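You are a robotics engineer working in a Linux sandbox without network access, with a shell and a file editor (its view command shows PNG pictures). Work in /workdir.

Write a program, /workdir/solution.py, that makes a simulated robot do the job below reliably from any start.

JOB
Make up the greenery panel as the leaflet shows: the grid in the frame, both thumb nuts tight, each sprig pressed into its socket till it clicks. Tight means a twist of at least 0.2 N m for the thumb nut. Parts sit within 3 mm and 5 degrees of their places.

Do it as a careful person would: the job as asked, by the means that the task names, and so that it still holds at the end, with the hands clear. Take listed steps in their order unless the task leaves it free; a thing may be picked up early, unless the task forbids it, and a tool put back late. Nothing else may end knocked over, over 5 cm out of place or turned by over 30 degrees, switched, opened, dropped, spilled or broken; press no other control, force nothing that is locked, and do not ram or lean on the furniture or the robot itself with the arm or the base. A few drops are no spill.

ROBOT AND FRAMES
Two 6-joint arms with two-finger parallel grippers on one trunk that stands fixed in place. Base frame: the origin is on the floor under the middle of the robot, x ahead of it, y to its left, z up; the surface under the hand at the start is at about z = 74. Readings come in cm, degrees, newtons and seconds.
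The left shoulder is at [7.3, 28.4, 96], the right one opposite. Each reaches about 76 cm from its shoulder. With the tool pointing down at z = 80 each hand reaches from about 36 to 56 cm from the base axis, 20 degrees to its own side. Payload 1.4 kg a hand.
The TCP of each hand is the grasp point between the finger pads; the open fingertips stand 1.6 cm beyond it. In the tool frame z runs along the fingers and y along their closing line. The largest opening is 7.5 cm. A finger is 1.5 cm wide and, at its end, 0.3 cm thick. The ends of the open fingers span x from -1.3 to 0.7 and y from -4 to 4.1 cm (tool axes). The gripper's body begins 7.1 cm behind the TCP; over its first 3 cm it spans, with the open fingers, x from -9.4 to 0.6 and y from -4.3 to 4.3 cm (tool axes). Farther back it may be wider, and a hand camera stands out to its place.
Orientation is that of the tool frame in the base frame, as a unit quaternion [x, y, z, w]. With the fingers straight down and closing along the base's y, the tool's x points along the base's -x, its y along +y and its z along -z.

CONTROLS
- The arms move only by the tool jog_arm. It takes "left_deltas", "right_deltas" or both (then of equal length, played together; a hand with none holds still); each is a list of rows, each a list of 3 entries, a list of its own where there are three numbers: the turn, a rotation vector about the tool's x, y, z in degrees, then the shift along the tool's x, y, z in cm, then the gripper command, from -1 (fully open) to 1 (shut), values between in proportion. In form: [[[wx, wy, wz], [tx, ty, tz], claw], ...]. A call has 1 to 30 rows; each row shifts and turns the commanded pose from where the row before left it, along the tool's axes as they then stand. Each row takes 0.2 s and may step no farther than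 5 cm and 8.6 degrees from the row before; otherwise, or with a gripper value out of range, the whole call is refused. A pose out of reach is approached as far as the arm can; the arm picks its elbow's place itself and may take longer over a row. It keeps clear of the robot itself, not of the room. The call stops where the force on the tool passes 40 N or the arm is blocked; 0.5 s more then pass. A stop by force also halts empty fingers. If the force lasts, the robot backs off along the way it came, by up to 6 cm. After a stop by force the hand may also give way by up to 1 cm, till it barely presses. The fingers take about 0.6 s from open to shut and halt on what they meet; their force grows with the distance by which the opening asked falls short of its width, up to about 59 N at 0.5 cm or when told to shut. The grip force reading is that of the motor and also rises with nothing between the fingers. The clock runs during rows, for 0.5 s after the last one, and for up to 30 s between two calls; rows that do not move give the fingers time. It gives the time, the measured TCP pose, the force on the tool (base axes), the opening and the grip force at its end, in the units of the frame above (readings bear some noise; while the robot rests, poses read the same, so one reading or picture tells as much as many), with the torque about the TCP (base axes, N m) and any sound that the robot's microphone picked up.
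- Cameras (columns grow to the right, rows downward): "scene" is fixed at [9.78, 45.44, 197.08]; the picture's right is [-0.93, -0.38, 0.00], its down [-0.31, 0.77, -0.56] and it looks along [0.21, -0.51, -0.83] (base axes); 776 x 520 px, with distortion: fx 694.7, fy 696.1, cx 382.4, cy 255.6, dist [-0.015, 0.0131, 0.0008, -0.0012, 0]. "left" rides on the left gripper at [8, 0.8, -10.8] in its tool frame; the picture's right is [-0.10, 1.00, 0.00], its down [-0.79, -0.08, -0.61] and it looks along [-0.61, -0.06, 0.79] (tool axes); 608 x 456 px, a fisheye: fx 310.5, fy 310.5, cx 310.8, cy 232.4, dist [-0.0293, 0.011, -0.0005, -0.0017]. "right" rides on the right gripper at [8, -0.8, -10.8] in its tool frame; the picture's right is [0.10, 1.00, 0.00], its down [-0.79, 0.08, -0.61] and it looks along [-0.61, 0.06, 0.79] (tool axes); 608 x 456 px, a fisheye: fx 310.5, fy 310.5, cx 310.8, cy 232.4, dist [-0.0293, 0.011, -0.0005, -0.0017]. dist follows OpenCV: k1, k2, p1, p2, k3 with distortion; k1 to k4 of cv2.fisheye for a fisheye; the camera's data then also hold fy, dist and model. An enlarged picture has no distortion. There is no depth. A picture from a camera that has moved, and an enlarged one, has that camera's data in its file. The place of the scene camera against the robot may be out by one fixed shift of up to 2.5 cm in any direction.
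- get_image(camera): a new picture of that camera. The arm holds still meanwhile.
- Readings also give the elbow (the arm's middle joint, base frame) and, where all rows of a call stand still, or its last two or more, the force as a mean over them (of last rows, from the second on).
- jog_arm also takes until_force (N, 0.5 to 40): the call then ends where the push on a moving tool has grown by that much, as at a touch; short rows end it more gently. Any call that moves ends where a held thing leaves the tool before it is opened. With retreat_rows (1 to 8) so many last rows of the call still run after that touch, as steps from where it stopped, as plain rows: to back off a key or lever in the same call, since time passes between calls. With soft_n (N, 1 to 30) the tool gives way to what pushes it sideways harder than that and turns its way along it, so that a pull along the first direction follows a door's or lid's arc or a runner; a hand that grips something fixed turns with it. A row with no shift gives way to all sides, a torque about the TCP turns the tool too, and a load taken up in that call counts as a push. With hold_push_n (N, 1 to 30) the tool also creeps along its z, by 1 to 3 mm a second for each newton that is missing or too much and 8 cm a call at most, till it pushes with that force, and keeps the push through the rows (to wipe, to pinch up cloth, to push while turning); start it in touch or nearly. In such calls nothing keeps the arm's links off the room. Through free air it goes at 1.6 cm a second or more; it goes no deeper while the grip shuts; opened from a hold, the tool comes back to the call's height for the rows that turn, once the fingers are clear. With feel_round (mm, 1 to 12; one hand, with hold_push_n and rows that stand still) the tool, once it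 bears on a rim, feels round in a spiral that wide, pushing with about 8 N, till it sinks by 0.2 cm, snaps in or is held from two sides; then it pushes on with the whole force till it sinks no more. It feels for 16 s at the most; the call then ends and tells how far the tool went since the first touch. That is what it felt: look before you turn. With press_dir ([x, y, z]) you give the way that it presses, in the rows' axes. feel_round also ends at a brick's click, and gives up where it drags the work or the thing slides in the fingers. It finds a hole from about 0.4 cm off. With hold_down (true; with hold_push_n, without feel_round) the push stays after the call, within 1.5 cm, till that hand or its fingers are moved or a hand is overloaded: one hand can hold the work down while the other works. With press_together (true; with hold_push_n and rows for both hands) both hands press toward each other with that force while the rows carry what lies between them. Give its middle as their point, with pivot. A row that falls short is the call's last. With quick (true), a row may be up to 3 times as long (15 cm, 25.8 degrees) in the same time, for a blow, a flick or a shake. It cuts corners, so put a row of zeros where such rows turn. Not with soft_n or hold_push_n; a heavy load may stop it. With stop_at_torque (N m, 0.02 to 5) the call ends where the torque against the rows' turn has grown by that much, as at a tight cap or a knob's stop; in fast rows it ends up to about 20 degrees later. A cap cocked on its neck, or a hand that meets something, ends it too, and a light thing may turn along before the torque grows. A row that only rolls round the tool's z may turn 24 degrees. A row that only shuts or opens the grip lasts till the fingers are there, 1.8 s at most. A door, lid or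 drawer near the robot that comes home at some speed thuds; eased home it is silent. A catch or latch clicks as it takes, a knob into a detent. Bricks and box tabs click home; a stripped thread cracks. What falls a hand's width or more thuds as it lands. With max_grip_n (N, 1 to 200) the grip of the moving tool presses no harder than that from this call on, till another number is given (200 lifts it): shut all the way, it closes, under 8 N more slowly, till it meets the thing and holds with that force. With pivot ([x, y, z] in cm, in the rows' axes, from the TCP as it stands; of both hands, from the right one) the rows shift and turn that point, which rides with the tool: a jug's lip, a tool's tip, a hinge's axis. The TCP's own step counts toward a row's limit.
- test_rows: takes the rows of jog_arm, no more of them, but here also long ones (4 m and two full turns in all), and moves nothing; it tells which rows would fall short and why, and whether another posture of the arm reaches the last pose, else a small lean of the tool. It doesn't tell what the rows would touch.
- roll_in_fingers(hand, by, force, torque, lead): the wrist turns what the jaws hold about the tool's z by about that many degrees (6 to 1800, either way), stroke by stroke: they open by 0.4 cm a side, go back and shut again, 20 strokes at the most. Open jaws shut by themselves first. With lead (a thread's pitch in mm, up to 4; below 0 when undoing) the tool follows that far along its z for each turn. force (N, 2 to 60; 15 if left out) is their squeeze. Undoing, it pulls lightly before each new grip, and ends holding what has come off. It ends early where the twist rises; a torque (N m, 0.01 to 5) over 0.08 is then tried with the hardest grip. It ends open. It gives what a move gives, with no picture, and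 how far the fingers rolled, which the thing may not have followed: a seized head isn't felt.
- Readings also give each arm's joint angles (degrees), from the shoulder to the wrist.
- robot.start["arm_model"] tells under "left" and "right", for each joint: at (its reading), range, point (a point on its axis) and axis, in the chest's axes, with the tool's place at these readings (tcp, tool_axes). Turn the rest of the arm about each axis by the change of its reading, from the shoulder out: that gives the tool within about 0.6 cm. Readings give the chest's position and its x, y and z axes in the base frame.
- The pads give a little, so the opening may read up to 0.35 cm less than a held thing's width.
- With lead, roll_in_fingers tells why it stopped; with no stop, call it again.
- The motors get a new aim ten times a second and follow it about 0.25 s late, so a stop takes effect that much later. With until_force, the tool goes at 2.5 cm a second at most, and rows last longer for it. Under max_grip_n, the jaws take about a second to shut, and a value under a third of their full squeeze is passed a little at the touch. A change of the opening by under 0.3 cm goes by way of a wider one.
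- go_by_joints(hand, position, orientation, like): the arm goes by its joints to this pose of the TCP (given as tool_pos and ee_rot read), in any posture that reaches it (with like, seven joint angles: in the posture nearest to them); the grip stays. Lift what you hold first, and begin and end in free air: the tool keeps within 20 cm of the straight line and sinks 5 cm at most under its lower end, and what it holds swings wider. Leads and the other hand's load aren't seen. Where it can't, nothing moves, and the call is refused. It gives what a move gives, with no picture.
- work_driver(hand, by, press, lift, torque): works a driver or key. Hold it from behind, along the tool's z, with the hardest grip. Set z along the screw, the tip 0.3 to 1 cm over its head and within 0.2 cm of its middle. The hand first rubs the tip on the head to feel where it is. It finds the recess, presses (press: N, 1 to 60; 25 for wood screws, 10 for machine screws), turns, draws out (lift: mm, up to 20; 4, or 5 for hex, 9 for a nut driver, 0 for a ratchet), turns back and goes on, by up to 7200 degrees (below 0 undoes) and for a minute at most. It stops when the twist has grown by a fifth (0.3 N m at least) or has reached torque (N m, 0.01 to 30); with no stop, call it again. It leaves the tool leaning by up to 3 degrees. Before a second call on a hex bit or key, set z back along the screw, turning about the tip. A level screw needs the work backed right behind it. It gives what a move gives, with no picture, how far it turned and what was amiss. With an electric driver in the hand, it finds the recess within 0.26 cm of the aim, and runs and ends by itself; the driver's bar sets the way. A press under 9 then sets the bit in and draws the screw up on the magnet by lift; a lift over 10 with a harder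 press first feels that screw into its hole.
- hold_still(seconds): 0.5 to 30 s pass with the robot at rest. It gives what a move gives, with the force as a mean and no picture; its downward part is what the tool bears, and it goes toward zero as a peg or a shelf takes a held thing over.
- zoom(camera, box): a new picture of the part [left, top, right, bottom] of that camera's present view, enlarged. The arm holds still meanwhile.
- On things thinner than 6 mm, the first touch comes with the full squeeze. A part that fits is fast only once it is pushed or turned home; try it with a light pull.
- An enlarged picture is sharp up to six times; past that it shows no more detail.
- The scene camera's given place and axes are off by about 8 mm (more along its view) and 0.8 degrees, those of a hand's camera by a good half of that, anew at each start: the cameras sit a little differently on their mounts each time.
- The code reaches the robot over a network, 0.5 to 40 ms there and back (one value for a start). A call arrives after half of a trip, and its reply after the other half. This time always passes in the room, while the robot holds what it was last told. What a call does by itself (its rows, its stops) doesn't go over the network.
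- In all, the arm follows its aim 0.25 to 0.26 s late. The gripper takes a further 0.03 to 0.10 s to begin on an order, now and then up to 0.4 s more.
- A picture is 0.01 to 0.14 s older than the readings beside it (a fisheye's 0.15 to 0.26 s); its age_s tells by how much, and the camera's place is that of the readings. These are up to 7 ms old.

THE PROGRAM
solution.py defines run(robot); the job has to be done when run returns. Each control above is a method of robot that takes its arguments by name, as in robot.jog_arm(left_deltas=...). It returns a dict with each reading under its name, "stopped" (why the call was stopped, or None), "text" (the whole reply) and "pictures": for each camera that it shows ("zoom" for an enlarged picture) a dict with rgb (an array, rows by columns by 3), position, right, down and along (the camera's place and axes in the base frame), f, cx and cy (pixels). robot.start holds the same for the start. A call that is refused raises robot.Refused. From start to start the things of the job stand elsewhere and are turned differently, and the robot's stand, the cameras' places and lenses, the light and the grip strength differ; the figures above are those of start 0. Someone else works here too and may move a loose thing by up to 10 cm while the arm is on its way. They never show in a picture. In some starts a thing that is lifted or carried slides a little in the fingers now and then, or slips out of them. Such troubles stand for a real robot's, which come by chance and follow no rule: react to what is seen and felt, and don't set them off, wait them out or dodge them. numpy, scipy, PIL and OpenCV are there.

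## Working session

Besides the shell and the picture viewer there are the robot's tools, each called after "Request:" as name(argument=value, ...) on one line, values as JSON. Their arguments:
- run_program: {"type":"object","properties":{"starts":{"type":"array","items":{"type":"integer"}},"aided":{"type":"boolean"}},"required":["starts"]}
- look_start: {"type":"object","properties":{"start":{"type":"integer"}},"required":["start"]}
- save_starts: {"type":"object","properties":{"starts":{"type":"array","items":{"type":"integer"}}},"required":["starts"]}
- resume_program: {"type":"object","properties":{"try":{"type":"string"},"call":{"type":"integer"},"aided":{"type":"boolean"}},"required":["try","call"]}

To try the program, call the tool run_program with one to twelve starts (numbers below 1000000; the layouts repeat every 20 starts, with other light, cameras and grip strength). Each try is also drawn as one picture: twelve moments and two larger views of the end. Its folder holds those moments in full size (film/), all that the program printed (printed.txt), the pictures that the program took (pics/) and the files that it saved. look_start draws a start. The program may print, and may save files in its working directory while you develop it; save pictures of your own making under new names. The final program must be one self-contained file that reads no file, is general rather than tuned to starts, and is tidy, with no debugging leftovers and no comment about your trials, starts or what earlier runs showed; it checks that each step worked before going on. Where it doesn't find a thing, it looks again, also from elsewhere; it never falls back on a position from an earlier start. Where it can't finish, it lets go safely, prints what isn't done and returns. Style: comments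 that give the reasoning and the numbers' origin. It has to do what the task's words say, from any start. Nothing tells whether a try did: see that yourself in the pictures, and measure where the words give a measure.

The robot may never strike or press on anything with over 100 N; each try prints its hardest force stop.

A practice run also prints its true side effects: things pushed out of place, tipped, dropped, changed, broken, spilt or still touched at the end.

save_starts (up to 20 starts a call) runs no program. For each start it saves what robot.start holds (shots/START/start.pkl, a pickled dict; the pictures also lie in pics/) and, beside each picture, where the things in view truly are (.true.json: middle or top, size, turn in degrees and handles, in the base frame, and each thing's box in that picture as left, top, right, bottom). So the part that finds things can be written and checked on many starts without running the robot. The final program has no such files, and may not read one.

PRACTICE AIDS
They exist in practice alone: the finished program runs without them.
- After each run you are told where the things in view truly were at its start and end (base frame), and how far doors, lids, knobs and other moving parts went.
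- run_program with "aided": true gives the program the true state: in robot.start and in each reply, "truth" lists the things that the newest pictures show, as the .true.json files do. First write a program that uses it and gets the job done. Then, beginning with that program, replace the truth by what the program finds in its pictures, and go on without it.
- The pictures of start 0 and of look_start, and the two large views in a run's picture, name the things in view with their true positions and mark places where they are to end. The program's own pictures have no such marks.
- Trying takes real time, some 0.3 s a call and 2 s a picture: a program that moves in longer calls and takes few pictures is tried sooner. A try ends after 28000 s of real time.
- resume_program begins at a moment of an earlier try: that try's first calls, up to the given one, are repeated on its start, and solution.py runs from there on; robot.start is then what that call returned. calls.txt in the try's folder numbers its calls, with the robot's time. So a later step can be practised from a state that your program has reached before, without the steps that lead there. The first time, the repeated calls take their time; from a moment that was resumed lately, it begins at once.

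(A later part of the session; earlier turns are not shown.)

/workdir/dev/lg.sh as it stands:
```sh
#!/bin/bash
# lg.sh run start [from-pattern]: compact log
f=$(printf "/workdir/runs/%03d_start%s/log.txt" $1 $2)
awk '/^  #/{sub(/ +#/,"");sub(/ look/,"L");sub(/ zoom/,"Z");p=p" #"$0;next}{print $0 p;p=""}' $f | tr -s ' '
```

```bash
cd /workdir && dev/lg.sh 28 39 | cut -c1-220 | head -150
```

```text
== finding the parts 0.0 0.0
heads thumb nut [0.77 0.58 0.51 0.41] #3L #6L #9L #12L #15L #18L #21L #24L #27L #30L #33L #36L #39L #42L
heads white sprig [0.94 0.45]
heads yellow sprig [0.88 0.87 0.86 0.83 0.49 0.48]
heads purple sprig [0.99 0.93 0.5 0.47]
heads boxwood sprig [0.96 0.93 0.92 0.82]
checkpoint 14 call 42
== the grid in the frame 22.4 47.7
eyes [36.69 22.32 0.03 38.78 0.02 0.13] #45L
study 0.66 [ 2.87 0.73 -0.19 0.53 -0.02 0.46] #48L
study 0.57 [ 0.57 0.04 -0.28 0.65 -0.11 0.31] #51L
study 0.72 [ 0.14 0.45 -0.19 -0.19 0.39 0.19] #54L
study 0.82 [ 0.37 0.24 -0.33 0.05 0.16 -0. ] #57L
held 393 0.82 [ 0.38 -0.16 -0.15 -0.04 0.05 0.15] #61L #63L #69L
held 354 0.64 [ 0.01 -0.01 0.01 0. 0.01 0.02] #75Z #76Z #77L
studs 111 0.99 [ 0. 0. 0. -0.08 -0.14 0. ]
settled [ 0.1 0.01 -0.03] [-0.07 0.06 2.11]
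held 281 0.51 [-0.06 -0. 0.02 -0. -0. -0.01] #83Z #84Z #85L
studs 94 0.84 [ 0. 0. 0.01 -0.05 -0.11 0. ]
settled [-0.02 -0.22 0.13] [0.04 0.02 2.09]
left [-0.02 -0.07 0.01] [1.7, 0.2, 1.0] None
eyes [11.32 0.01 0.96 11.12 0.1 0.95] #97L
checkpoint 13 call 97
== thumb nut 1 133.2 47.7
study 0.68 [-0.14 -0.19 -0.29 -0.03 0.21 -0.03] #100L
study 0.68 [-0.31 0.15 -0.24 -0.1 0.06 0.01] #104L
study 0.7 [ 0.09 0.08 0.05 0.1 -0.09 0.01] #107L
study 0.69 [-0.41 0.07 0.3 -0.06 -0.1 0.02] #110L
located thumb nut [23.46 3.87 75.38] [0. 0. 1.] 0.92 #113L #114Z #117L #118Z
plan 0.07 left [ 0.21 -0. 0.98]
take 0.92 [-0.07 0.01 0.02] #122Z
take 0.93 [-0.01 0.16 -0.08] #124Z
gap 2.4 [ 0.11 -0.02 0.83]
 inhand 34 0.85 [ 0. -0.03 -0.11 0.01 -0.05] #128Z
 inhand 35 0.83 [-0.03 0.65 -0. 0. -0.01] #131Z
 grid 191 0.47 [-0.01 -0.01 -0.02 -0.03 0.08 -0.02] #132L
 sunk [-0.07 -0.02 0.04] [-2.4, 0.9, 5.2]
 inhand 35 0.83 [-0. -0.17 0.01 -0. -0. ] #142Z
 grid 178 0.49 [ 0.05 -0.02 -0.01 -0.06 0.03 -0.04] #143L
 RIM [-0.07 0.02 0.05] [-0.02 -0.06 -0.05]
 sunk [-0.08 0.02 -0.12] [-3.6, 1.0, 12.3]
 inhand 36 0.84 [ 0. 0.1 0.03 0. -0.06] #153Z
 grid 165 0.45 [ 0.04 -0.02 0.07 -0.06 0.1 -0.1 ] #154L
 RIM [-0.09 -0.01 -0. ] [-0.06 -0.05 -0.05]
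 sunk [-0.02 -0.01 -0.02] [-0.4, -0.4, 7.4]
 inhand 36 0.86 [-0.02 0.22 0.04 0.01 -0.07] #162Z
 grid 170 0.47 [ 0.04 -0.04 0.02 -0.05 0. -0.09] #163L
 RIM [-0.07 0.13 0.03] [-0.03 0.07 -0.05]
 sunk [ 0.03 -0.05 -0.43] [-1.0, 1.2, 6.0]
stroke 27 [ 0. 0.21 -0.98]
 turned 208 [0.8, -0.1, -0.2] 0.04 2.4 False
 turned 416 [-2.6, 0.2, 7.8] 0.08 2.28 False
 turned 624 [-2.0, 0.1, -0.3] 0.05 2.4 False
 turned 832 [-0.2, 0.7, 0.3] 0.02 2.28 False
 turned 1040 [-1.8, 0.4, 8.3] 0.05 2.4 False
 turned 1248 [1.5, 0.5, 2.1] 0.05 2.28 False
 turned 1456 [-1.0, 0.2, -0.2] 0.04 2.4 False
 turned 1664 [-1.2, 1.0, 0.8] 0.06 2.28 False
 turned 1872 [-0.3, 0.3, 5.2] 0.04 2.4 False
 turned 2080 [-2.2, -0.2, -0.1] 0.01 2.28 False
 turned 2288 [1.9, 0.3, 0.3] -0.12 2.24 True
twist [0, -0.09, -0.01, 0.17, 0.39, 0.37, 0.25, 0.44, 0.43]
 grid 300 0.61 [-0.08 -0.1 -0.57 -0.03 0.12 0.03] #240Z #241L
nut 0.8 [ 0.03 -0.12 0. 0. -0. 0.11]
checkpoint 12 call 241
== thumb nut 2 388.3 47.7
study 0.7 [ 0.08 0.19 -0.58 0.11 -0.27 0.11] #246L
study 0.74 [ 0.26 -0.23 0.02 -0.22 -0.02 -0.01] #249L
study 0.65 [ 0.08 -0.11 0.14 0.08 -0.09 0.05] #252L
study 0.64 [ 0.12 0.05 0.09 0.12 0.02 -0.02] #255L
located thumb nut [ 56.2 -17.67 75.41] [0. 0. 1.] 0.81 #258L #259Z #262L #263Z
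plan 1.44 right [ 0.41 -0. 0.91]
take 0.81 [-0.06 -0.04 0.01] #267Z
take 0.86 [ 0.12 -0.1 0.1 ] #271Z
gap 2.4 [ 0.13 -0.03 0.87]
 inhand 39 0.87 [-0. 1.23 0.08 -0. 0.04] #278Z
 inhand 39 0.87 [ 0. 0.13 0.01 0. -0.01] #281Z
 grid 381 0.67 [ 0.07 -0.05 -0.11 0.06 -0.05 0.03] #282L
 sunk [ 0.03 -0.04 -0.43] [1.0, 0.8, 5.4]
study 0.61 [-0.01 -0.03 -0.34 -0.12 0.33 -0.01] #302L
study 0.56 [ 0.16 -0.16 -0.01 0.06 -0.03 0. ] #305L
study 0.71 [-0.03 0.05 -0.25 -0.04 0.04 -0.02] #308L
study 0.68 [-0.15 -0. -0.16 -0.06 -0.06 0.02] #311L
stroke 27 [ 0.05 0.2 -0.98]
 turned 208 [-1.9, -0.5, 2.0] 0.05 2.26 False
 turned 416 [-3.9, 1.0, -1.8] 0.07 2.36 False
 turned 624 [-3.8, 1.5, -3.4] 0.05 2.38 False
 turned 832 [-1.2, 1.2, 0.1] 0.06 2.28 False
 turned 1040 [0.7, -0.3, 1.1] 0.04 2.4 False
 turned 1248 [-4.3, 1.9, -0.5] 0.03 2.26 False
 turned 1456 [3.1, -2.0, 0.5] 0.05 2.4 False
 turned 1664 [-3.5, 2.5, -3.0] 0.01 2.28 False
 turned 1872 [-3.1, 2.5, -0.4] 0.02 2.4 False
 turned 2080 [1.8, -1.0, -0.2] 0.03 2.28 False
 turned 2288 [3.5, -1.3, 3.1] -0.2 2.24 True
twist [0, 0.27, 0.37, 0.43, 0.45]
 NOTE 373 left hand out of reach, approached as far as the arm can: row 1 (row 1: the arm can't take that pose from this posture; short by 0.0 cm and 3.0 degrees)
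 grid 351 0.58 [-0.09 0.04 0.75 0.01 0.06 0.16] #375Z #376L
nut 0.91 [ 0.02 -0.07 0. 0. -0. 0.14]
checkpoint 11 call 376
== white sprig 1 665.8 464.5
study 0.77 [-0.43 -0.08 0.94 0.1 -0.25 0.02] #380L
study 0.65 [ 0.01 0.01 -0.26 -0.1 0.15 0.05] #384L
study 0.67 [ 0.13 -0.02 0.08 0.05 -0.04 0.01] #387L
study 0.7 [ 0.08 0.01 0.14 0.08 0.03 -0.05] #390L
plan 4.12 left [ 0.68 -0.5 0.53] #395L #398L #401L #404L #407L #410L #413L #421L #424L #427L #430L #433L #436L #439L
plan 4.12 left [ 0.68 -0.5 0.53] #446L #449L #452L #455L #458L #461L #464L #471L #474L #477L #480L #483L #486L #489L
plan 4.12 left [ 0.68 -0.5 0.53] #496L #499L #502L #505L #508L #511L #514L #521L #524L #527L #530L #533L #536L #539L
plan 4.04 left [ 0.68 -0.5 0.53] #546L #549L #552L #555L #558L #561L #564L #571L #574L #577L #580L #583L #586L #589L
plan 4.12 left [ 0.68 -0.5 0.53] #596L #599L #602L #605L #608L #611L #614L #621L #624L #627L #630L #633L #636L #639L
plan 4.12 left [ 0.68 -0.5 0.53] #646L #649L #652L #655L #658L #661L #664L #671L #674L #677L #680L #683L #686L #689L
plan 4.12 left [ 0.68 -0.5 0.53] #696L #699L #702L #705L #708L #711L #714L #721L #724L #727L #730L #733L #736L #739L
ABORT #746L #749L #752L #755L #758L #761L #764L #771L #774L
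```

```bash
cd /workdir && wc -l src/*.py && cat src/10_core.py src/20_parts.py src/30_kin.py
```

```text
   115 src/10_core.py
    43 src/20_parts.py
   111 src/30_kin.py
   161 src/40_pic.py
   343 src/50_fit.py
   234 src/60_arm.py
   187 src/70_world.py
   178 src/80_cell.py
   362 src/85_handle.py
   309 src/90_job.py
  2043 total
import itertools
from collections import namedtuple
from functools import cached_property, partial

import cv2
import numpy as np
from scipy import ndimage
from scipy.optimize import least_squares
from scipy.spatial.transform import Rotation


class Trouble(Exception):
    """A step did not work out; the hand is empty or can safely let go."""


# ---------------------------------------------------------------------------
# Geometry (cm and degrees throughout; a pose is a 4 x 4 matrix)
# ---------------------------------------------------------------------------

ZERO, UP = np.zeros(3), np.array([0.0, 0.0, 1.0])


def norm(v):
    return np.linalg.norm(v, axis=-1)


def unit(v):
    v = np.asarray(v, float)
    return v / (norm(v)[..., None] + 1e-12)


def sind(angle):
    return np.sin(np.radians(angle))


def cosd(angle):
    return np.cos(np.radians(angle))


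def atan2d(y, x):
    return np.degrees(np.arctan2(y, x))


def angle_between(a, b):
    return atan2d(norm(np.cross(a, b)), np.sum(a * b, -1))


def rot(vector):
    return Rotation.from_rotvec(vector, degrees=True).as_matrix()


def rotvec(matrix):
    return Rotation.from_matrix(matrix).as_rotvec(degrees=True)


def about(axis, angle):
    """Rotation matrices about the x, y or z axis (0, 1, 2), for any array of angles."""
    i, j = (axis + 1) % 3, (axis + 2) % 3
    R = np.zeros(np.shape(angle) + (3, 3))
    R[..., axis, axis] = 1
    R[..., i, i] = R[..., j, j] = cosd(angle)
    R[..., j, i] = sind(angle)
    R[..., i, j] = -R[..., j, i]
    return R


def swing(a, b):
    """The smallest rotation that takes direction a to direction b."""
    return rot(unit(np.cross(a, b) + [1e-9, 0, 0]) * angle_between(a, b))


def pose(R, p):
    T = np.zeros(np.broadcast_shapes(np.shape(R)[:-2], np.shape(p)[:-1]) + (4, 4))
    T[..., :3, :3], T[..., :3, 3], T[..., 3, 3] = R, p, 1
    return T


def shift(p):
    return pose(np.eye(3), p)


def flat_pose(x, y, yaw, z):
    return pose(about(2, yaw), [x, y, z])


def raised(T, height):
    return shift(height * UP) @ T


def yaw_of(T):
    return atan2d(T[..., 1, 0], T[..., 0, 0])


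def inv(T):
    Rt = np.swapaxes(T[..., :3, :3], -1, -2)
    return pose(Rt, -(Rt @ T[..., :3, 3:])[..., 0])


def apply(T, points):
    """Points carried by one pose, or (n x 3) points by each of several poses."""
    if T.ndim == 2:
        return np.asarray(points, float) @ T[:3, :3].T + T[:3, 3]
    return np.asarray(points, float) @ np.swapaxes(T[..., :3, :3], -1, -2) + T[..., None, :3, 3]


def nudge(T, x):
    """T turned by x[:3] and shifted by x[3:6] in its own axes."""
    return T @ pose(rot(x[:3]), x[3:6])


def lattice(*axes):
    """All combinations of the given values, one per row."""
    return np.stack(np.meshgrid(*axes, indexing="ij"), -1).reshape(-1, len(axes)).astype(float)


# ---------------------------------------------------------------------------
# The parts. Sizes were measured in enlarged pictures; each origin is the
# middle of the part's underside, with x along its long side.
# ---------------------------------------------------------------------------

TABLE = 74.0                       # height of the work surface, as the task gives it

FRAME_OUTER = (14.5, 9.78)         # half length and half width
FRAME_INNER = (13.0, 8.26)
FRAME_RIM, FRAME_FLOOR = 2.08, 0.9  # heights of the rim and of the back board

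PITCH, ROW = 6.8, 5.89             # the sockets form equilateral triangles
GRID_BORDER = (12.6, 7.9)          # middle lines of the outer bars
BAR = 0.31                         # width and height of a bar
SOCKET_RADIUS, SOCKET_TOP = 0.65, 1.77
STUD_X = 11.22                     # the eyes and the studs lie on the long middle line
STUD_RADIUS, STUD_TOP = 0.29, 2.7
EYE_RADIUS, EYE_TOP = 0.85, 0.8
STEM_RADIUS, STEM_LENGTH = 0.28, 1.2
COLLAR_RADIUS, COLLAR_LENGTH = 0.63, 1.0
SPRIG_HEIGHT = 3.85                # from the stem's tip to the middle of the head
FLATNESS = np.array([1, 1, 0.83])  # a head is a flattened ball

# Nuts and sprigs have their origin in the middle of the head and z pointing away from the foot.
# Each kind: its colour, how many there are, the head's radius, and its middle over the foot.
Kind = namedtuple("Kind", "name colour count radius height")
NUT = Kind("thumb nut", "yellow", 2, 1.25, 1.4)
WHITE = Kind("white sprig", "white", 1, 2.17, SPRIG_HEIGHT)
YELLOW = Kind("yellow sprig", "yellow", 4, 2.35, SPRIG_HEIGHT)
PURPLE = Kind("purple sprig", "purple", 2, 2.17, SPRIG_HEIGHT)
BOXWOOD = Kind("boxwood sprig", "boxwood", 4, 2.25, SPRIG_HEIGHT)

# The leaflet's steps 4 to 7 with the sockets of its view from above. The pattern is the
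# same after half a turn, so it does not matter which way round the grid lies.
PLANTING = {
    WHITE: [(0, 0)],
    YELLOW: [(PITCH, 0), (-PITCH, 0), (PITCH / 2, ROW), (-PITCH / 2, -ROW)],
    PURPLE: [(-PITCH / 2, ROW), (PITCH / 2, -ROW)],
    BOXWOOD: [(1.5 * PITCH, ROW), (1.5 * PITCH, -ROW), (-1.5 * PITCH, ROW), (-1.5 * PITCH, -ROW)],
}
SOCKETS = np.array([socket for sockets in PLANTING.values() for socket in sockets], float)


# ---------------------------------------------------------------------------
# Arm kinematics. Lengths and ranges are those of robot.start["arm_model"].
# ---------------------------------------------------------------------------

SIDE = {"left": -1, "right": 1}    # the two arms' joints 1, 5 and 6 count in opposite senses
UPPER_ARM, FOREARM, WRIST, CRANK = 26.40, 25.22, 7.40, 13.76
WRIST_TO_TCP = np.array([4.40, 0.0, 16.63])
# The elbow is straight at CRANK degrees. It is kept 22 degrees from there, as the lever by which
# joint friction shows as a force on the tool goes to nothing in a straight arm.
JOINT_LOW = np.array([-148.0, -88.0, 36.0, -88.0, 2.0, -118.0])
JOINT_HIGH = np.array([173.0, 118.0, 175.0, 88.0, 178.0, 118.0])


def shoulder(hand):
    return np.array([6.0, -30.0 * SIDE[hand], 96.0])


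def forward(hand, q):
    """TCP poses for joint angles (... x 6)."""
    q, side = np.asarray(q, float), SIDE[hand]
    links = np.cumsum(q[..., 1:4], -1) - [0, CRANK, 0]
    lengths = np.array([UPPER_ARM, FOREARM, WRIST])
    radius, heading = 2.0 + sind(links) @ lengths, side * q[..., 0]
    wrist = np.stack([radius * cosd(heading), radius * sind(heading), cosd(links) @ lengths], -1)
    R = (about(2, heading) @ about(1, links[..., 2])
         @ about(0, side * (q[..., 4] - 90)) @ about(2, side * q[..., 5]))
    return pose(R, shoulder(hand) + wrist + R @ WRIST_TO_TCP)


def inverse(hand, T):
    """Joint angles for TCP poses; the elbow comes out straight where a pose is too far."""
    R, side = T[..., :3, :3], SIDE[hand]
    wrist = T[..., :3, 3] - R @ WRIST_TO_TCP - shoulder(hand)
    heading = atan2d(wrist[..., 1], wrist[..., 0])
    local = about(2, -heading) @ R
    pitch = atan2d(local[..., 0, 2], local[..., 2, 2]) % 360
    lean = -np.degrees(np.arcsin(np.clip(local[..., 1, 2], -1, 1)))
    roll = atan2d(local[..., 1, 0], local[..., 1, 1])
    r = norm(wrist[..., :2]) - 2.0 - WRIST * sind(pitch)
    z = wrist[..., 2] - WRIST * cosd(pitch)
    cosine = np.clip((r * r + z * z - UPPER_ARM ** 2 - FOREARM ** 2) / (2 * UPPER_ARM * FOREARM), -1, 1)
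    bend = np.degrees(np.arccos(cosine))
    upper = atan2d(r, z) - atan2d(FOREARM * sind(bend), UPPER_ARM + FOREARM * cosine)
    elbow = bend + CRANK
    return np.stack([side * heading, upper, elbow, pitch - upper - elbow, 90 + side * lean, side * roll], -1)


def joint_margin(q):
    return np.minimum(q - JOINT_LOW, JOINT_HIGH - q).min(-1)


def hand_axes(heading, lean):
    """Fingers that close along a level line and lean from straight down toward the heading.

    The camera is on the side away from the heading, so a lean brings it lower.
    """
    return about(2, heading) @ about(1, 180.0 - np.asarray(lean))


def nominal_mount(hand):
    """The hand camera's pose in the tool frame, as the task gives it."""
    side = SIDE[hand]
    along = unit([-0.609, 0.060 * side, 0.791])
    down = unit(np.cross(along, [0.0975 * side, 0.995, 0.0]))
    return pose(np.column_stack([np.cross(down, along), down, along]), [8.0, -0.8 * side, -10.8])


class ArmErrors:
    """How an arm truly stands for given motor readings.

    The numbers are the joints' offsets, their sag under the arm's weight, the turn and shift
    of the arm's foot, the turn of the camera about the fingertips, a scale, and a shift of the
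    hand on the wrist. Fitted to views of the grid and the frame they bring the readings' error
    from degrees and centimetres down to about 0.2 degrees and 0.1 cm. SPREAD is the size to be
    expected of each.
    """
    SPREAD = np.array([1, 1, 1, 3, 2, 2, 0.5, 0.5, 0.6, 0.4, 0.5, 0.6, 0.3, 0.5, 0.5, 0.4, 0.2, 0.3, 0.1, 0.002,
                       0.15, 0.1, 0.05])

    def __init__(self, hand):
        self.hand = hand
        self.values = np.zeros(len(self.SPREAD))
        self.mount_at_tips = nominal_mount(hand)

    def tool(self, q, values=None):
        x = self.values if values is None else values
        links = np.cumsum(q[..., 1:4], -1) - [0, CRANK, 0]
        upper, fore, tool = np.moveaxis(sind(links), -1, 0)
        # Each joint sags with the level reach of the links beyond it.
        levers = np.stack([1.3 * upper + fore + 0.3 * tool, fore + 0.3 * tool, tool,
                           cosd(q[..., 4]) * cosd(links[..., 2])], -1)
        bent = q + x[:6]
        bent[..., 1:5] += x[6:10] * levers
        foot = shoulder(self.hand)
        T = pose(rot(x[10:13]), x[13:16]) @ shift(-foot) @ forward(self.hand, bent) @ shift(x[20:23])
        T[..., :3, 3] = foot + T[..., :3, 3] * (1 + x[19])
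        return T

    def mount(self, values=None):
        x = self.values if values is None else values
        return pose(rot(x[16:19]), Fingers.TIP) @ shift(-Fingers.TIP) @ self.mount_at_tips

    def reading(self, T):
        """The pose to command so that the tool truly stands at T."""
        aim = T
        for _ in range(3):
            q = inverse(self.hand, aim)
            aim = forward(self.hand, q) @ inv(self.tool(q)) @ T
        return aim
```

```bash
cd /workdir && cat src/40_pic.py src/50_fit.py
```

```text
# ---------------------------------------------------------------------------
# Pictures and colours
# ---------------------------------------------------------------------------

def log_colour(rgb):
    """log(R/G), log(B/G) and log brightness; shade changes only the last of them."""
    logs = np.log(rgb + 4.0)       # the 4 calms the grain of nearly black pixels
    return np.stack([logs[..., 0] - logs[..., 1], logs[..., 2] - logs[..., 1], logs[..., 1]], -1)


def table_colour(rgb):
    """The table is the bluest large thing in view; its colour takes out a camera's cast."""
    colours = log_colour(cv2.GaussianBlur(rgb.astype(np.float32), (0, 0), 1.0)).reshape(-1, 3)
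    colours = colours[(colours[:, 2] > 3.6) & (np.abs(colours[:, 1]) < 0.3)]
    blueness = colours[:, 1] - colours[:, 0]
    return np.median(colours[blueness > np.percentile(blueness, 97) - 0.12], 0)


def above(value, limit, width):
    """A soft 'value > limit', from 0 to 1."""
    return np.clip(0.5 + (value - limit) / width, 0.0, 1.0)


def likeness(colours, name):
    """How much colours, taken relative to the table's, look like the named material (0 to 1).

    Typical (red, blue) values: hand and grid (0.16, -0.15), white flower and paper
    (0.16, -0.26), wood (0.38, -0.54), yellow grass and brass (0.35, -1.3), boxwood
    (-0.25, -0.9), purple (0.45, 0.5). The limits lie halfway between neighbours.
    """
    red, blue, light = np.moveaxis(colours, -1, 0)
    if name == "table":
        return above(blue - red, -0.17, 0.1) * above(0.2, np.hypot(red, blue), 0.06)
    if name == "hand":
        return above(0.14, np.hypot(red - 0.16, blue + 0.15), 0.1) * above(-0.1, light, 0.3)
    if name == "wood":
        return above(red, 0.26, 0.1) * above(-0.27, blue, 0.1) * above(blue, -0.85, 0.15)
    if name == "yellow":
        return above(-0.82, blue, 0.2) * above(red, 0.15, 0.1) * above(0.65, red, 0.1)
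    if name == "boxwood":
        return above(-0.25, blue, 0.15) * above(0.29, np.abs(red + 0.26), 0.1)
    if name == "stem":             # light thrown back by wood moves it from (-0.2, -0.4) to (0.1, -1.0)
        return above(-0.19, red + 0.45 * blue, 0.1) * above(0.2, red, 0.1)
    if name == "purple":
        return above(red + blue, 0.33, 0.2) * above(blue, -0.05, 0.1)
    if name == "white":
        return above(0.11, np.abs(red - 0.16), 0.06) * above(0.17, np.abs(blue + 0.31), 0.06)
    raise ValueError(name)


def sample(image, uv):
    """The image's values at pixel positions (... x 2), interpolated."""
    flat = np.clip(uv, -1e4, 1e4).reshape(-1, 2).astype(np.float32)
    count = len(flat)
    flat = np.pad(flat, ((0, 1000 - count % 1000), (0, 0))).reshape(-1, 1000, 2)
    values = cv2.remap(image, flat, None, cv2.INTER_LINEAR, borderMode=cv2.BORDER_REPLICATE)
    return values.reshape((-1,) + image.shape[2:])[:count].reshape(uv.shape[:-1] + image.shape[2:])


def finger_corners(side, gap):
    """Corners of one finger's plate in the tool frame: straight toward the camera, slanted behind."""
    outline = [(0.7, 1.6, 0.3), (-0.45, 1.6, 0.3), (-4.3, -3.0, 1.0), (-7.0, -6.5, 1.6), (0.7, -6.5, 2.3)]
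    return np.array([(x, side * (gap / 2 + y), z) for x, z, thick in outline for y in (0, thick)])


HAND_BODY = lattice([-11.5, 0.9], [-5.0, 5.0], [-6.3, -10.5])


class Picture:
    """A picture with its lens; T is the camera's pose as well as it is known."""

    def __init__(self, data, tint, arm=None):
        self.rgb, self.tint, self.arm = data["rgb"], tint, arm
        self.size = np.array(self.rgb.shape[1::-1])
        self.focal = np.array([data["f"], data.get("fy", data["f"])])
        self.centre = np.array([data["cx"], data["cy"]]) - 0.5    # given from the pixels' corners
        self.model, self.dist = data.get("model"), data.get("dist")
        axes = np.column_stack([data["right"], data["down"], data["along"]])
        self.stand = pose(Rotation.from_matrix(axes).as_matrix(), data["position"])
        if arm:
            self.q, self.gap = arm.q, arm.gap
        self.masks = {}

    @property
    def T(self):
        return self.arm.errors.tool(self.q) @ self.arm.errors.mount() if self.arm else self.stand

    def pixels(self, P):
        """Pixel positions of points given in the camera's axes."""
        k = self.dist
        if self.model == "fisheye":
            r = np.hypot(P[..., 0], P[..., 1]) + 1e-9
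            theta = np.arctan2(r, P[..., 2])
            xy = P[..., :2] * (theta * self.fisheye_gain(theta) / r)[..., None]
        else:
            xy = P[..., :2] / np.maximum(P[..., 2:], 1e-2)
            if self.model:
                x, y = xy[..., 0], xy[..., 1]
                r2 = np.minimum(x * x + y * y, 1.0)
                gain = 1 + r2 * (k[0] + r2 * (k[1] + r2 * k[4]))
                xy = np.stack([x * gain + 2 * k[2] * x * y + k[3] * (r2 + 2 * x * x),
                               y * gain + k[2] * (r2 + 2 * y * y) + 2 * k[3] * x * y], -1)
        return xy * self.focal + self.centre

    def fisheye_gain(self, theta):
        k, t2 = self.dist, np.minimum(theta, 1.4) ** 2
        return 1 + t2 * (k[0] + t2 * (k[1] + t2 * (k[2] + t2 * k[3])))

    def rays(self, uv):
        """Unit lines of sight, in the camera's axes, through pixel positions."""
        xy = (np.asarray(uv, float) - self.centre) / self.focal
        if self.model == "fisheye":
            r = theta = norm(xy)[..., None] + 1e-9
            for _ in range(5):
                theta = r / self.fisheye_gain(theta)
            return np.concatenate([xy / r * np.sin(theta), np.cos(theta)], -1)
        ray = np.concatenate([xy, np.ones_like(xy[..., :1])], -1)
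        for _ in range(3 if self.model else 0):
            ray[..., :2] += xy - (self.pixels(ray) - self.centre) / self.focal
        return unit(ray)

    def project(self, points):
        return self.pixels(apply(inv(self.T), points))

    def on_plane(self, uv, z):
        T = self.T
        ray = self.rays(uv) @ T[:3, :3].T
        return T[:3, 3] + ray * ((z - T[2, 3]) / ray[..., 2:])

    @cached_property
    def smooth(self):
        return cv2.GaussianBlur(self.rgb.astype(np.float32), (0, 0), 0.8 if self.model else 1.3)

    @cached_property
    def colours(self):
        return (log_colour(self.smooth) - self.tint).astype(np.float32)

    def mask(self, name):
        if name not in self.masks:
            self.masks[name] = likeness(self.colours, name).astype(np.float32)
        return self.masks[name]

    @cached_property
    def clear(self):
        """1 where the picture shows the room, 0 at its border and on the camera's own hand."""
        clear = np.zeros(self.size[::-1], np.uint8)
        clear[2:-2, 2:-2] = 1
        if self.model == "fisheye":      # its corners are black
            clear &= cv2.circle(np.zeros_like(clear), tuple(self.centre.astype(int).tolist()), 332, 1, -1)
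        if self.arm:
            to_camera = inv(self.arm.errors.mount())
            for corners in (finger_corners(1, self.gap), finger_corners(-1, self.gap), HAND_BODY):
                for triangle in itertools.combinations(apply(to_camera, corners), 3):
                    rim = np.linspace(triangle, np.roll(triangle, -1, 0), 4, False, axis=1).reshape(-1, 3)
                    cv2.fillPoly(clear, [np.clip(self.pixels(rim), -3e4, 3e4).astype(np.int32)], 0)
        return clear.astype(np.float32)

    def sees(self, uv):
        return sample(self.clear, uv) > 0.99


# ---------------------------------------------------------------------------
# Fitting the parts' outlines to pictures
# ---------------------------------------------------------------------------
# A shape has outline(eye): points on its visible edges as seen from eye, with the direction
# of the edge and the outward side at each; and contrast(points, inner, outer): how much the
# colours on the two sides of an edge look like its own at those points. Its swell is how much
# larger or smaller it may look all round, which must not be taken for nearer or farther.

def straight(a, b, outward, spacing, trim=0.0):
    """Outline rows (point, direction, outward) along the line from a to b."""
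    a, b = np.asarray(a, float), np.asarray(b, float)
    length, along = norm(b - a), unit(b - a)
    steps = np.linspace(trim, length - trim, max(2, round((length - 2 * trim) / spacing)))
    return np.array([(a + t * along, along, outward) for t in steps])


def arc(centre, radius, toward, span, count):
    """Outline rows on a level circle, within span degrees of the direction toward."""
    outward = about(2, np.linspace(-span, span, count)) @ unit(np.multiply(toward, [1, 1, 0]))
    return np.stack([centre + radius * outward, np.cross(UP, outward), outward], 1)


def flanks(eye, foot, top, radius, spacing):
    """Outline rows on both sides of a cylinder."""
    side = unit(np.cross(np.subtract(top, foot), eye - foot))
    return np.concatenate([straight(foot + radius * s, top + radius * s, s, spacing) for s in (side, -side)])


def post(eye, foot, top, radius):
    """Outline rows all round an upright cylinder."""
    foot, top = np.asarray(foot, float), np.asarray(top, float)
    return np.concatenate([arc(top, radius, (top - eye) * np.sign(eye[2] - top[2]), 80, 18),
                           arc(foot, radius, (eye - foot) * np.sign(eye[2] - foot[2]), 80, 18),
                           flanks(eye, foot + 0.1 * UP, top - 0.1 * UP, radius, 0.1)])


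def find_edges(pic, shape, T, reach):
    """Search across a shape's outline (at pose T in the camera's axes) for its true edges.

    Returns the outline points that were found, for each the normal of the plane through the
    camera and the edge, and the number of points that were in view.
    """
    rows = shape.outline(inv(T)[:3, 3])
    points = apply(T, rows[:, 0])
    across = unit(np.cross(points, rows[:, 1] @ T[:3, :3].T))
    across *= np.sign(np.sum(across * (rows[:, 2] @ T[:3, :3].T), 1))[:, None]
    # Samples lie half a blur width apart; the two sides' colours are read four samples off.
    step = np.median(norm(np.vstack([points, T[:3, 3]]))) / pic.focal[0] * (0.5 if pic.model else 1.2)
    half = int(max(reach / step, 3)) + 4
    offsets = np.arange(-half, half + 1) * step
    uv = pic.pixels(points[:, None] + across[:, None] * offsets[:, None])
    rgb = sample(pic.smooth, uv)
    colours = log_colour(rgb) - pic.tint
    slope = norm(rgb[:, 5:-3] - rgb[:, 3:-5])
    in_view = pic.sees(uv) | isinstance(shape, Fingers)
    fitting = shape.contrast(rows[:, 0], colours[:, :-8], colours[:, 8:]) * in_view[:, :-8] * in_view[:, 8:]
    peak = (slope[:, 1:-1] >= slope[:, :-2]) & (slope[:, 1:-1] > slope[:, 2:])
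    merit = peak * (fitting * slope)[:, 1:-1] * (1 - 0.5 * (offsets[5:-5] / offsets[-5]) ** 2)
    n, best = np.arange(len(rows)), merit.argmax(1) + 1
    found = (merit.max(1) > 0) & (fitting[n, best] > 0.5)
    before, at, after = slope[n, best - 1], slope[n, best], slope[n, best + 1]
    offset = offsets[best + 4] + 0.5 * step * (before - after) / np.minimum(before - 2 * at + after, -1e-6)
    sight = unit(points + across * offset[:, None])
    normals = unit(across - sight * np.sum(across * sight, 1)[:, None])
    return rows[found, 0], normals[found], int(np.sum(in_view[:, half - 4] & in_view[:, half + 4]))


class Fit:
    """The pose place(x) that lays a shape's outline on its edges in the pictures.

    x is held near 0 within spread. reaches are the search widths, round by round. The pose is
    in the frame in which the cameras are given (the room if they are left out). support is
    the share of the visible outline that lies on edges, count the number of such points.
    """

    def __init__(self, pics, shape, place, spread, reaches, cameras=None):
        views = [inv(T) for T in cameras or [pic.T for pic in pics]]
        spread = np.asarray(spread, float)
        x = np.zeros(len(spread) + 1)      # in units of spread; the last is the swell
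        for reach in reaches:
            found = [find_edges(pic, shape, view @ place(x[:-1] * spread), reach) for pic, view in zip(pics, views)]
            distance = np.mean([norm((view @ place(x[:-1] * spread))[:3, 3]) for view in views])
            scale = reach / 5 / distance

            def misses(y):
                T, swell = place(y[:-1] * spread), y[-1] * shape.swell
                return np.concatenate([np.sum(unit(apply(view @ T, points) + swell * normals) * normals, 1)
                                       for view, (points, normals, _) in zip(views, found)]) / scale

            for _ in range(4):     # Gauss-Newton steps in which stray edges count for little
                miss = misses(x)
                slopes = np.column_stack([(misses(x + d) - miss) / 1e-4 for d in np.eye(len(x)) * 1e-4])
                weighted = slopes.T / (1 + miss ** 2) / 10     # about 10 neighbours share one error
                x = x - np.linalg.solve(weighted @ slopes + np.eye(len(x)), weighted @ miss + x)
        self.x, self.T = x[:-1] * spread, place(x[:-1] * spread)
        self.covariance = np.linalg.inv(weighted @ slopes + np.eye(len(x)))[:-1, :-1] * np.outer(spread, spread)
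        self.count = int(np.sum(np.abs(misses(x)) < 2))
        self.support = self.count / max(1, sum(seen for _, _, seen in found))


def fit_near(pics, shape, guess, turn, level, height, reaches):
    """A fit round a guess that may be tilted and turned by turn (two angles), and shifted by level and height."""
    return Fit(pics, shape, lambda x: pose(guess[:3, :3] @ rot(x[:3]), guess[:3, 3] + x[3:]),
               [turn[0], turn[0], turn[1], level, level, height], reaches)


class Fingers:
    """The outline of the open fingers' last 2.5 cm, in the tool frame."""
    swell = 0.0
    TIP = np.array([0.7, 0.0, 1.6])     # midway between the corners nearest the camera
    # Each edge: its ends, with y counted from the pad, and its outward side.
    EDGES = [((0.7, 0.33, 1.3), (0.7, 0.78, -1.1), (0, 1, 0)), ((0.7, 0.1, 1.62), (0.7, 0.2, 1.62), (0.8, 0, 0.6)),
             ((0.6, 0, 1.51), (-0.3, 0, 1.45), (0, -1, 0)), ((-0.42, 0, 1.33), (-2.0, 0, -0.62), (0, -1, 0))]

    def __init__(self, gap):
        rows = np.concatenate([straight(a, b, out, 0.2) for a, b, out in self.EDGES])
        rows[:, 0, 1] += gap / 2
        self.rows = np.concatenate([rows, rows * [1, -1, 1]])

    def outline(self, eye):
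        return self.rows

    @staticmethod
    def contrast(points, inner, outer):
        return (likeness(inner, "hand") * above(norm(outer - inner), 0.18, 0.1)
                * above(outer[..., 2], inner[..., 2], 0.2))


def find_mount(hand, pics):
    """The camera's true pose in the tool frame, from where the fingers show in its pictures."""
    fingers, mount = Fingers(pics[0].gap), nominal_mount(hand)
    grey = np.mean([pic.mask("hand") for pic in pics], 0)     # the background changes, the fingers stay
    sideways = np.arange(-1.4, 1.41, 0.07)                    # three times the mount's usual error
    shifts = lattice(sideways, sideways, np.arange(-1.8, 1.81, 0.3)) @ mount[:3, :3].T
    inner, outer = (sample(grey, pics[0].pixels(apply(inv(mount), shifts[:, None] + fingers.rows[:, 0]
                                                      + d * fingers.rows[:, 2]))) for d in (-0.12, 0.12))
    tip = fingers.TIP + shifts[(inner - outer).mean(1).argmax()]
    fit = Fit(pics, fingers, lambda x: pose(about(2, x[3]), tip + x[:3]) @ shift(-fingers.TIP),
              [0.3] * 4, (0.2, 0.12, 0.08), [mount] * len(pics))
    if fit.support < 0.4:
        raise Trouble(f"the {hand} camera does not show its fingers")
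    return inv(fit.T) @ mount


class Frame:
    """The wooden frame: its outline and that of its back board within the rim."""
    swell = 0.0
    cue_height = 1.5
    least_support = 0.55

    @staticmethod
    def outline(eye):
        rows = []
        for axis, sign in itertools.product((0, 1), (1, -1)):
            out, along = np.eye(3)[axis] * sign, np.eye(3)[1 - axis]
            # A wall that faces the eye is seen down to its foot; otherwise its top edge shows.
            for half, z in ((FRAME_OUTER, 0.0 if eye @ out > FRAME_OUTER[axis] else FRAME_RIM),
                            (FRAME_INNER, FRAME_RIM if eye @ out > FRAME_INNER[axis] else FRAME_FLOOR)):
                middle, end = out * half[axis] + UP * z, along * half[1 - axis]
                edge = straight(middle - end, middle + end, out, 0.5, 0.6)
                if z == 0.0:       # a grey stop on the table hides the middle of each side's foot
                    edge = edge[np.abs(edge[:, 0] @ along) > 0.68 * half[1 - axis]]
                rows.append(edge)
        return np.concatenate(rows)

    @staticmethod
    def contrast(points, inner, outer):
        outside = np.any(np.abs(points[:, :2]) > np.add(FRAME_INNER, 0.5), 1)[:, None]
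        brown_in, brown_out = (above(side[..., 0], 0.26, 0.1) for side in (inner, outer))
        lighter = inner[..., 2] - outer[..., 2]
        return brown_in * np.where(outside, 1 - brown_out, brown_out * above(lighter, 0.1, 0.1))

    @staticmethod
    def cue(pic, uv):
        return sample(pic.mask("wood") - pic.mask("table"), uv)

    @staticmethod
    def pattern(xy):
        beyond = (np.abs(xy) - FRAME_OUTER).max(-1)
        return (beyond < 0) * np.where(beyond > -3, 1.0, 0.3) - (beyond > 0) * (beyond < 3)


class Studs:
    """The flanks of the frame's two studs, bright steel against the wood; the held grid hides their ends."""
    swell = 0.03

    @staticmethod
    def outline(eye):
        feet = np.array([(x, 0, FRAME_FLOOR + 0.1) for x in (STUD_X, -STUD_X)])
        return np.concatenate([flanks(eye, foot, foot + 1.4 * UP, STUD_RADIUS, 0.05) for foot in feet])

    @staticmethod
    def contrast(points, inner, outer):
        return above(outer[..., 0] - inner[..., 0], 0.06, 0.04) * above(inner[..., 2] - outer[..., 2], -0.6, 0.2)


def grid_bars():
    """The grid's long bars as outline rows on their middle lines, clear of the sockets."""
    (x, y), z, rows = GRID_BORDER, BAR / 2, []
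    for side in (1, -1):
        inner = [((0, 0), (side * PITCH, 0)), ((side * PITCH, 0), (side * STUD_X, 0))]
        for k in (-PITCH, 0, PITCH):
            corners = [(k, 0), (k - PITCH / 2, side * ROW), (k + PITCH / 2, side * ROW)]
            inner += itertools.combinations(corners, 2)
        border = [((-x, side * y), (x, side * y)), ((side * x, -y), (side * x, y))]
        for bars, trim in ((inner, 1.3), (border, 0.6)):
            rows += [straight((*a, z), (*b, z), unit([a[1] - b[1], b[0] - a[0], 0]), 0.7, trim) for a, b in bars]
    return np.concatenate(rows)


class Grid:
    """The lattice grid: both edges of its dark bars, and the far rims of its sockets and eyes."""
    swell = 0.02
    cue_height = BAR / 2
    least_support = 0.45           # in the frame, the rim hides some of the outer bars
    BARS = grid_bars()

    @classmethod
    def outline(cls, eye):
        middle, along, side = cls.BARS.transpose(1, 0, 2)
        facing = np.sign(np.sum((eye - middle) * side, 1))[:, None]
        corner = (side - facing * UP) * BAR / 2
        rows = [np.stack([middle + s * corner, along, s * side], 1) for s in (1, -1)]
        tops = [((*xy, SOCKET_TOP), SOCKET_RADIUS) for xy in SOCKETS]
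        tops += [((x, 0, EYE_TOP), EYE_RADIUS) for x in (STUD_X, -STUD_X)]
        return np.concatenate(rows + [arc(top, radius, top - eye, 90, 7) for top, radius in tops])

    @staticmethod
    def contrast(points, inner, outer):
        return above(outer[..., 2] - inner[..., 2], 0.25, 0.2)

    @staticmethod
    def cue(pic, uv):
        light = sample(pic.colours, uv)[..., 2]
        return np.minimum(cv2.morphologyEx(light, cv2.MORPH_BLACKHAT, np.ones((7, 7))), 0.6)

    @classmethod
    def pattern(cls, xy):
        distance = norm(xy[..., None, :] - cls.BARS[:, 0, :2]).min(-1)
        ridge, near = np.exp(-(distance / 0.7) ** 2), distance < 2.5
        return (ridge - ridge[near].mean()) * near


class Socket:
    """One socket, about the middle of its top: dark against the wood, and its hole darker still."""
    swell = 0.02

    @staticmethod
    def outline(eye):
        return np.concatenate([post(eye, -SOCKET_TOP * UP, ZERO, SOCKET_RADIUS), arc(ZERO, 0.29, eye, 170, 30)])

    @staticmethod
    def contrast(points, inner, outer):
        return above(outer[..., 2] - inner[..., 2], 0.25, 0.2) * above(0.3, norm(inner[..., :2] - [0.14, -0.25]), 0.1)


class Nut:
    """A thumb nut's head, and as much of its neck as stands out from behind that."""
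    swell = 0.01

    @staticmethod
    def outline(eye):
        neck = post(eye, -NUT.height * UP, -0.6 * UP, 0.76)
        sight = neck[:, None, 0] + np.linspace(-3, 3, 40)[:, None] * unit(eye)
        on_head = ((norm(sight[..., :2]) < 1.3) & (np.abs(sight[..., 2]) < 0.7)).any(1)
        return np.concatenate([post(eye, -0.59 * UP, 0.59 * UP, 1.255), neck[~on_head]])

    @staticmethod
    def contrast(points, inner, outer):
        return above(outer[..., 1] - inner[..., 1], 0.25, 0.2) * above(inner[..., 0], 0.05, 0.1)


class Head:
    """A sprig's head, apart from where the stem stands out from it."""
    swell = 0.2

    def __init__(self, kind):
        self.kind = kind

    def outline(self, eye):
        ball = arc(ZERO, self.kind.radius, (1, 0, 0), 178.5, 120) @ swing(UP, eye / FLATNESS).T
        return ball[ball[:, 2, 2] > -0.85] * FLATNESS

    def contrast(self, points, inner, outer):
        return likeness(inner, self.kind.colour) * (1 - likeness(outer, self.kind.colour))


class Stem(Head):
    """A sprig's green stem and collar, as far as they show. Both have a chamfer of about 0.08 cm."""
    swell = 0.02
    TIP, SHOULDER = -SPRIG_HEIGHT * UP, (STEM_LENGTH - SPRIG_HEIGHT) * UP

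    def outline(self, eye):
        outward = (eye - self.TIP) * np.sign(eye[2] - self.TIP[2])
        stem = np.concatenate([arc(self.TIP, STEM_RADIUS - 0.07, outward, 70, 9),
                               flanks(eye, self.TIP + 0.1 * UP, self.SHOULDER - 0.1 * UP, STEM_RADIUS, 0.1)])
        rim = arc(self.SHOULDER, COLLAR_RADIUS - 0.1, outward, 75, 21)
        collar = flanks(eye, self.SHOULDER + 0.15 * UP, self.SHOULDER + (COLLAR_LENGTH - 0.1) * UP, COLLAR_RADIUS, 0.1)
        sight = stem[:, None, 0] - self.SHOULDER + np.linspace(-2, 2, 41)[:, None] * unit(eye - self.TIP)
        on_collar = (norm(sight[..., :2]) < COLLAR_RADIUS) & (sight[..., 2] > 0.03)
        rows = np.concatenate([stem[~on_collar.any(1)], rim[:5], rim[-5:], collar])
        return rows[self.shows(rows[:, 0], eye)]

    def shows(self, points, eye):
        """Whether points are neither behind the head nor, if that is green too, in front of it."""
        points, sight = points / FLATNESS, unit((eye - points) / FLATNESS)
        in_front = (np.sum(points * sight, -1) > 0) & (self.kind != BOXWOOD)
        return in_front | (norm(np.cross(points, sight)) > self.kind.radius + 0.2)

    def contrast(self, points, inner, outer):
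        return likeness(inner, "stem") * (1 - likeness(outer, "stem"))


def match_from_above(pic, shape, z, near=None, within=6.0):
    """Rough pose of the frame or grid: its pattern is tried on the picture laid flat."""
    cell, half = 0.5, 42           # 21 cm from the middle holds either pattern at any turn
    if near is None:               # everything that the arms can reach
        low, high, yaws = np.array([10.0, -70.0]), np.array([75.0, 70.0]), np.arange(0, 180, 4)
    else:
        low, high, yaws = near[:2, 3] - within, near[:2, 3] + within, yaw_of(near) + np.arange(-9, 10, 3)
    xs, ys = (np.arange(a - half * cell, b + half * cell, cell / 2) - cell / 4 for a, b in zip(low, high))
    xs, ys = xs[:len(xs) // 2 * 2], ys[:len(ys) // 2 * 2]
    uv = pic.project(lattice(xs, ys, [z + shape.cue_height])).reshape(len(xs), len(ys), 2)
    cue = cv2.resize(shape.cue(pic, uv) * pic.sees(uv), None, fx=0.5, fy=0.5, interpolation=cv2.INTER_AREA)
    span = np.arange(-half, half + 1)
    cells = lattice(span, span).reshape(len(span), len(span), 2)
    pattern = shape.pattern(cells * cell).astype(np.float32)
    best = (-np.inf, None)
    for yaw in yaws:
        turned = sample(pattern, (cells @ about(2, yaw)[:2, :2])[..., ::-1] + half)
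        scores = cv2.matchTemplate(cue, turned, cv2.TM_CCORR)
        if scores.max() > best[0]:
            place = low + np.array(np.unravel_index(scores.argmax(), scores.shape)) * cell
            best = (scores.max(), flat_pose(*place, yaw, z))
    return best[1]


def fit_panel(pic, shape, guess, reaches=(1.5, 1.0, 0.6, 0.35, 0.2)):
    """The frame's or grid's pose in one picture, or None if too little of it is made out."""
    fit = Fit([pic], shape, lambda x: nudge(guess, x), [3, 3, 3, 2, 2, 2], reaches)
    return fit if fit.count > 120 and fit.support > shape.least_support else None
```

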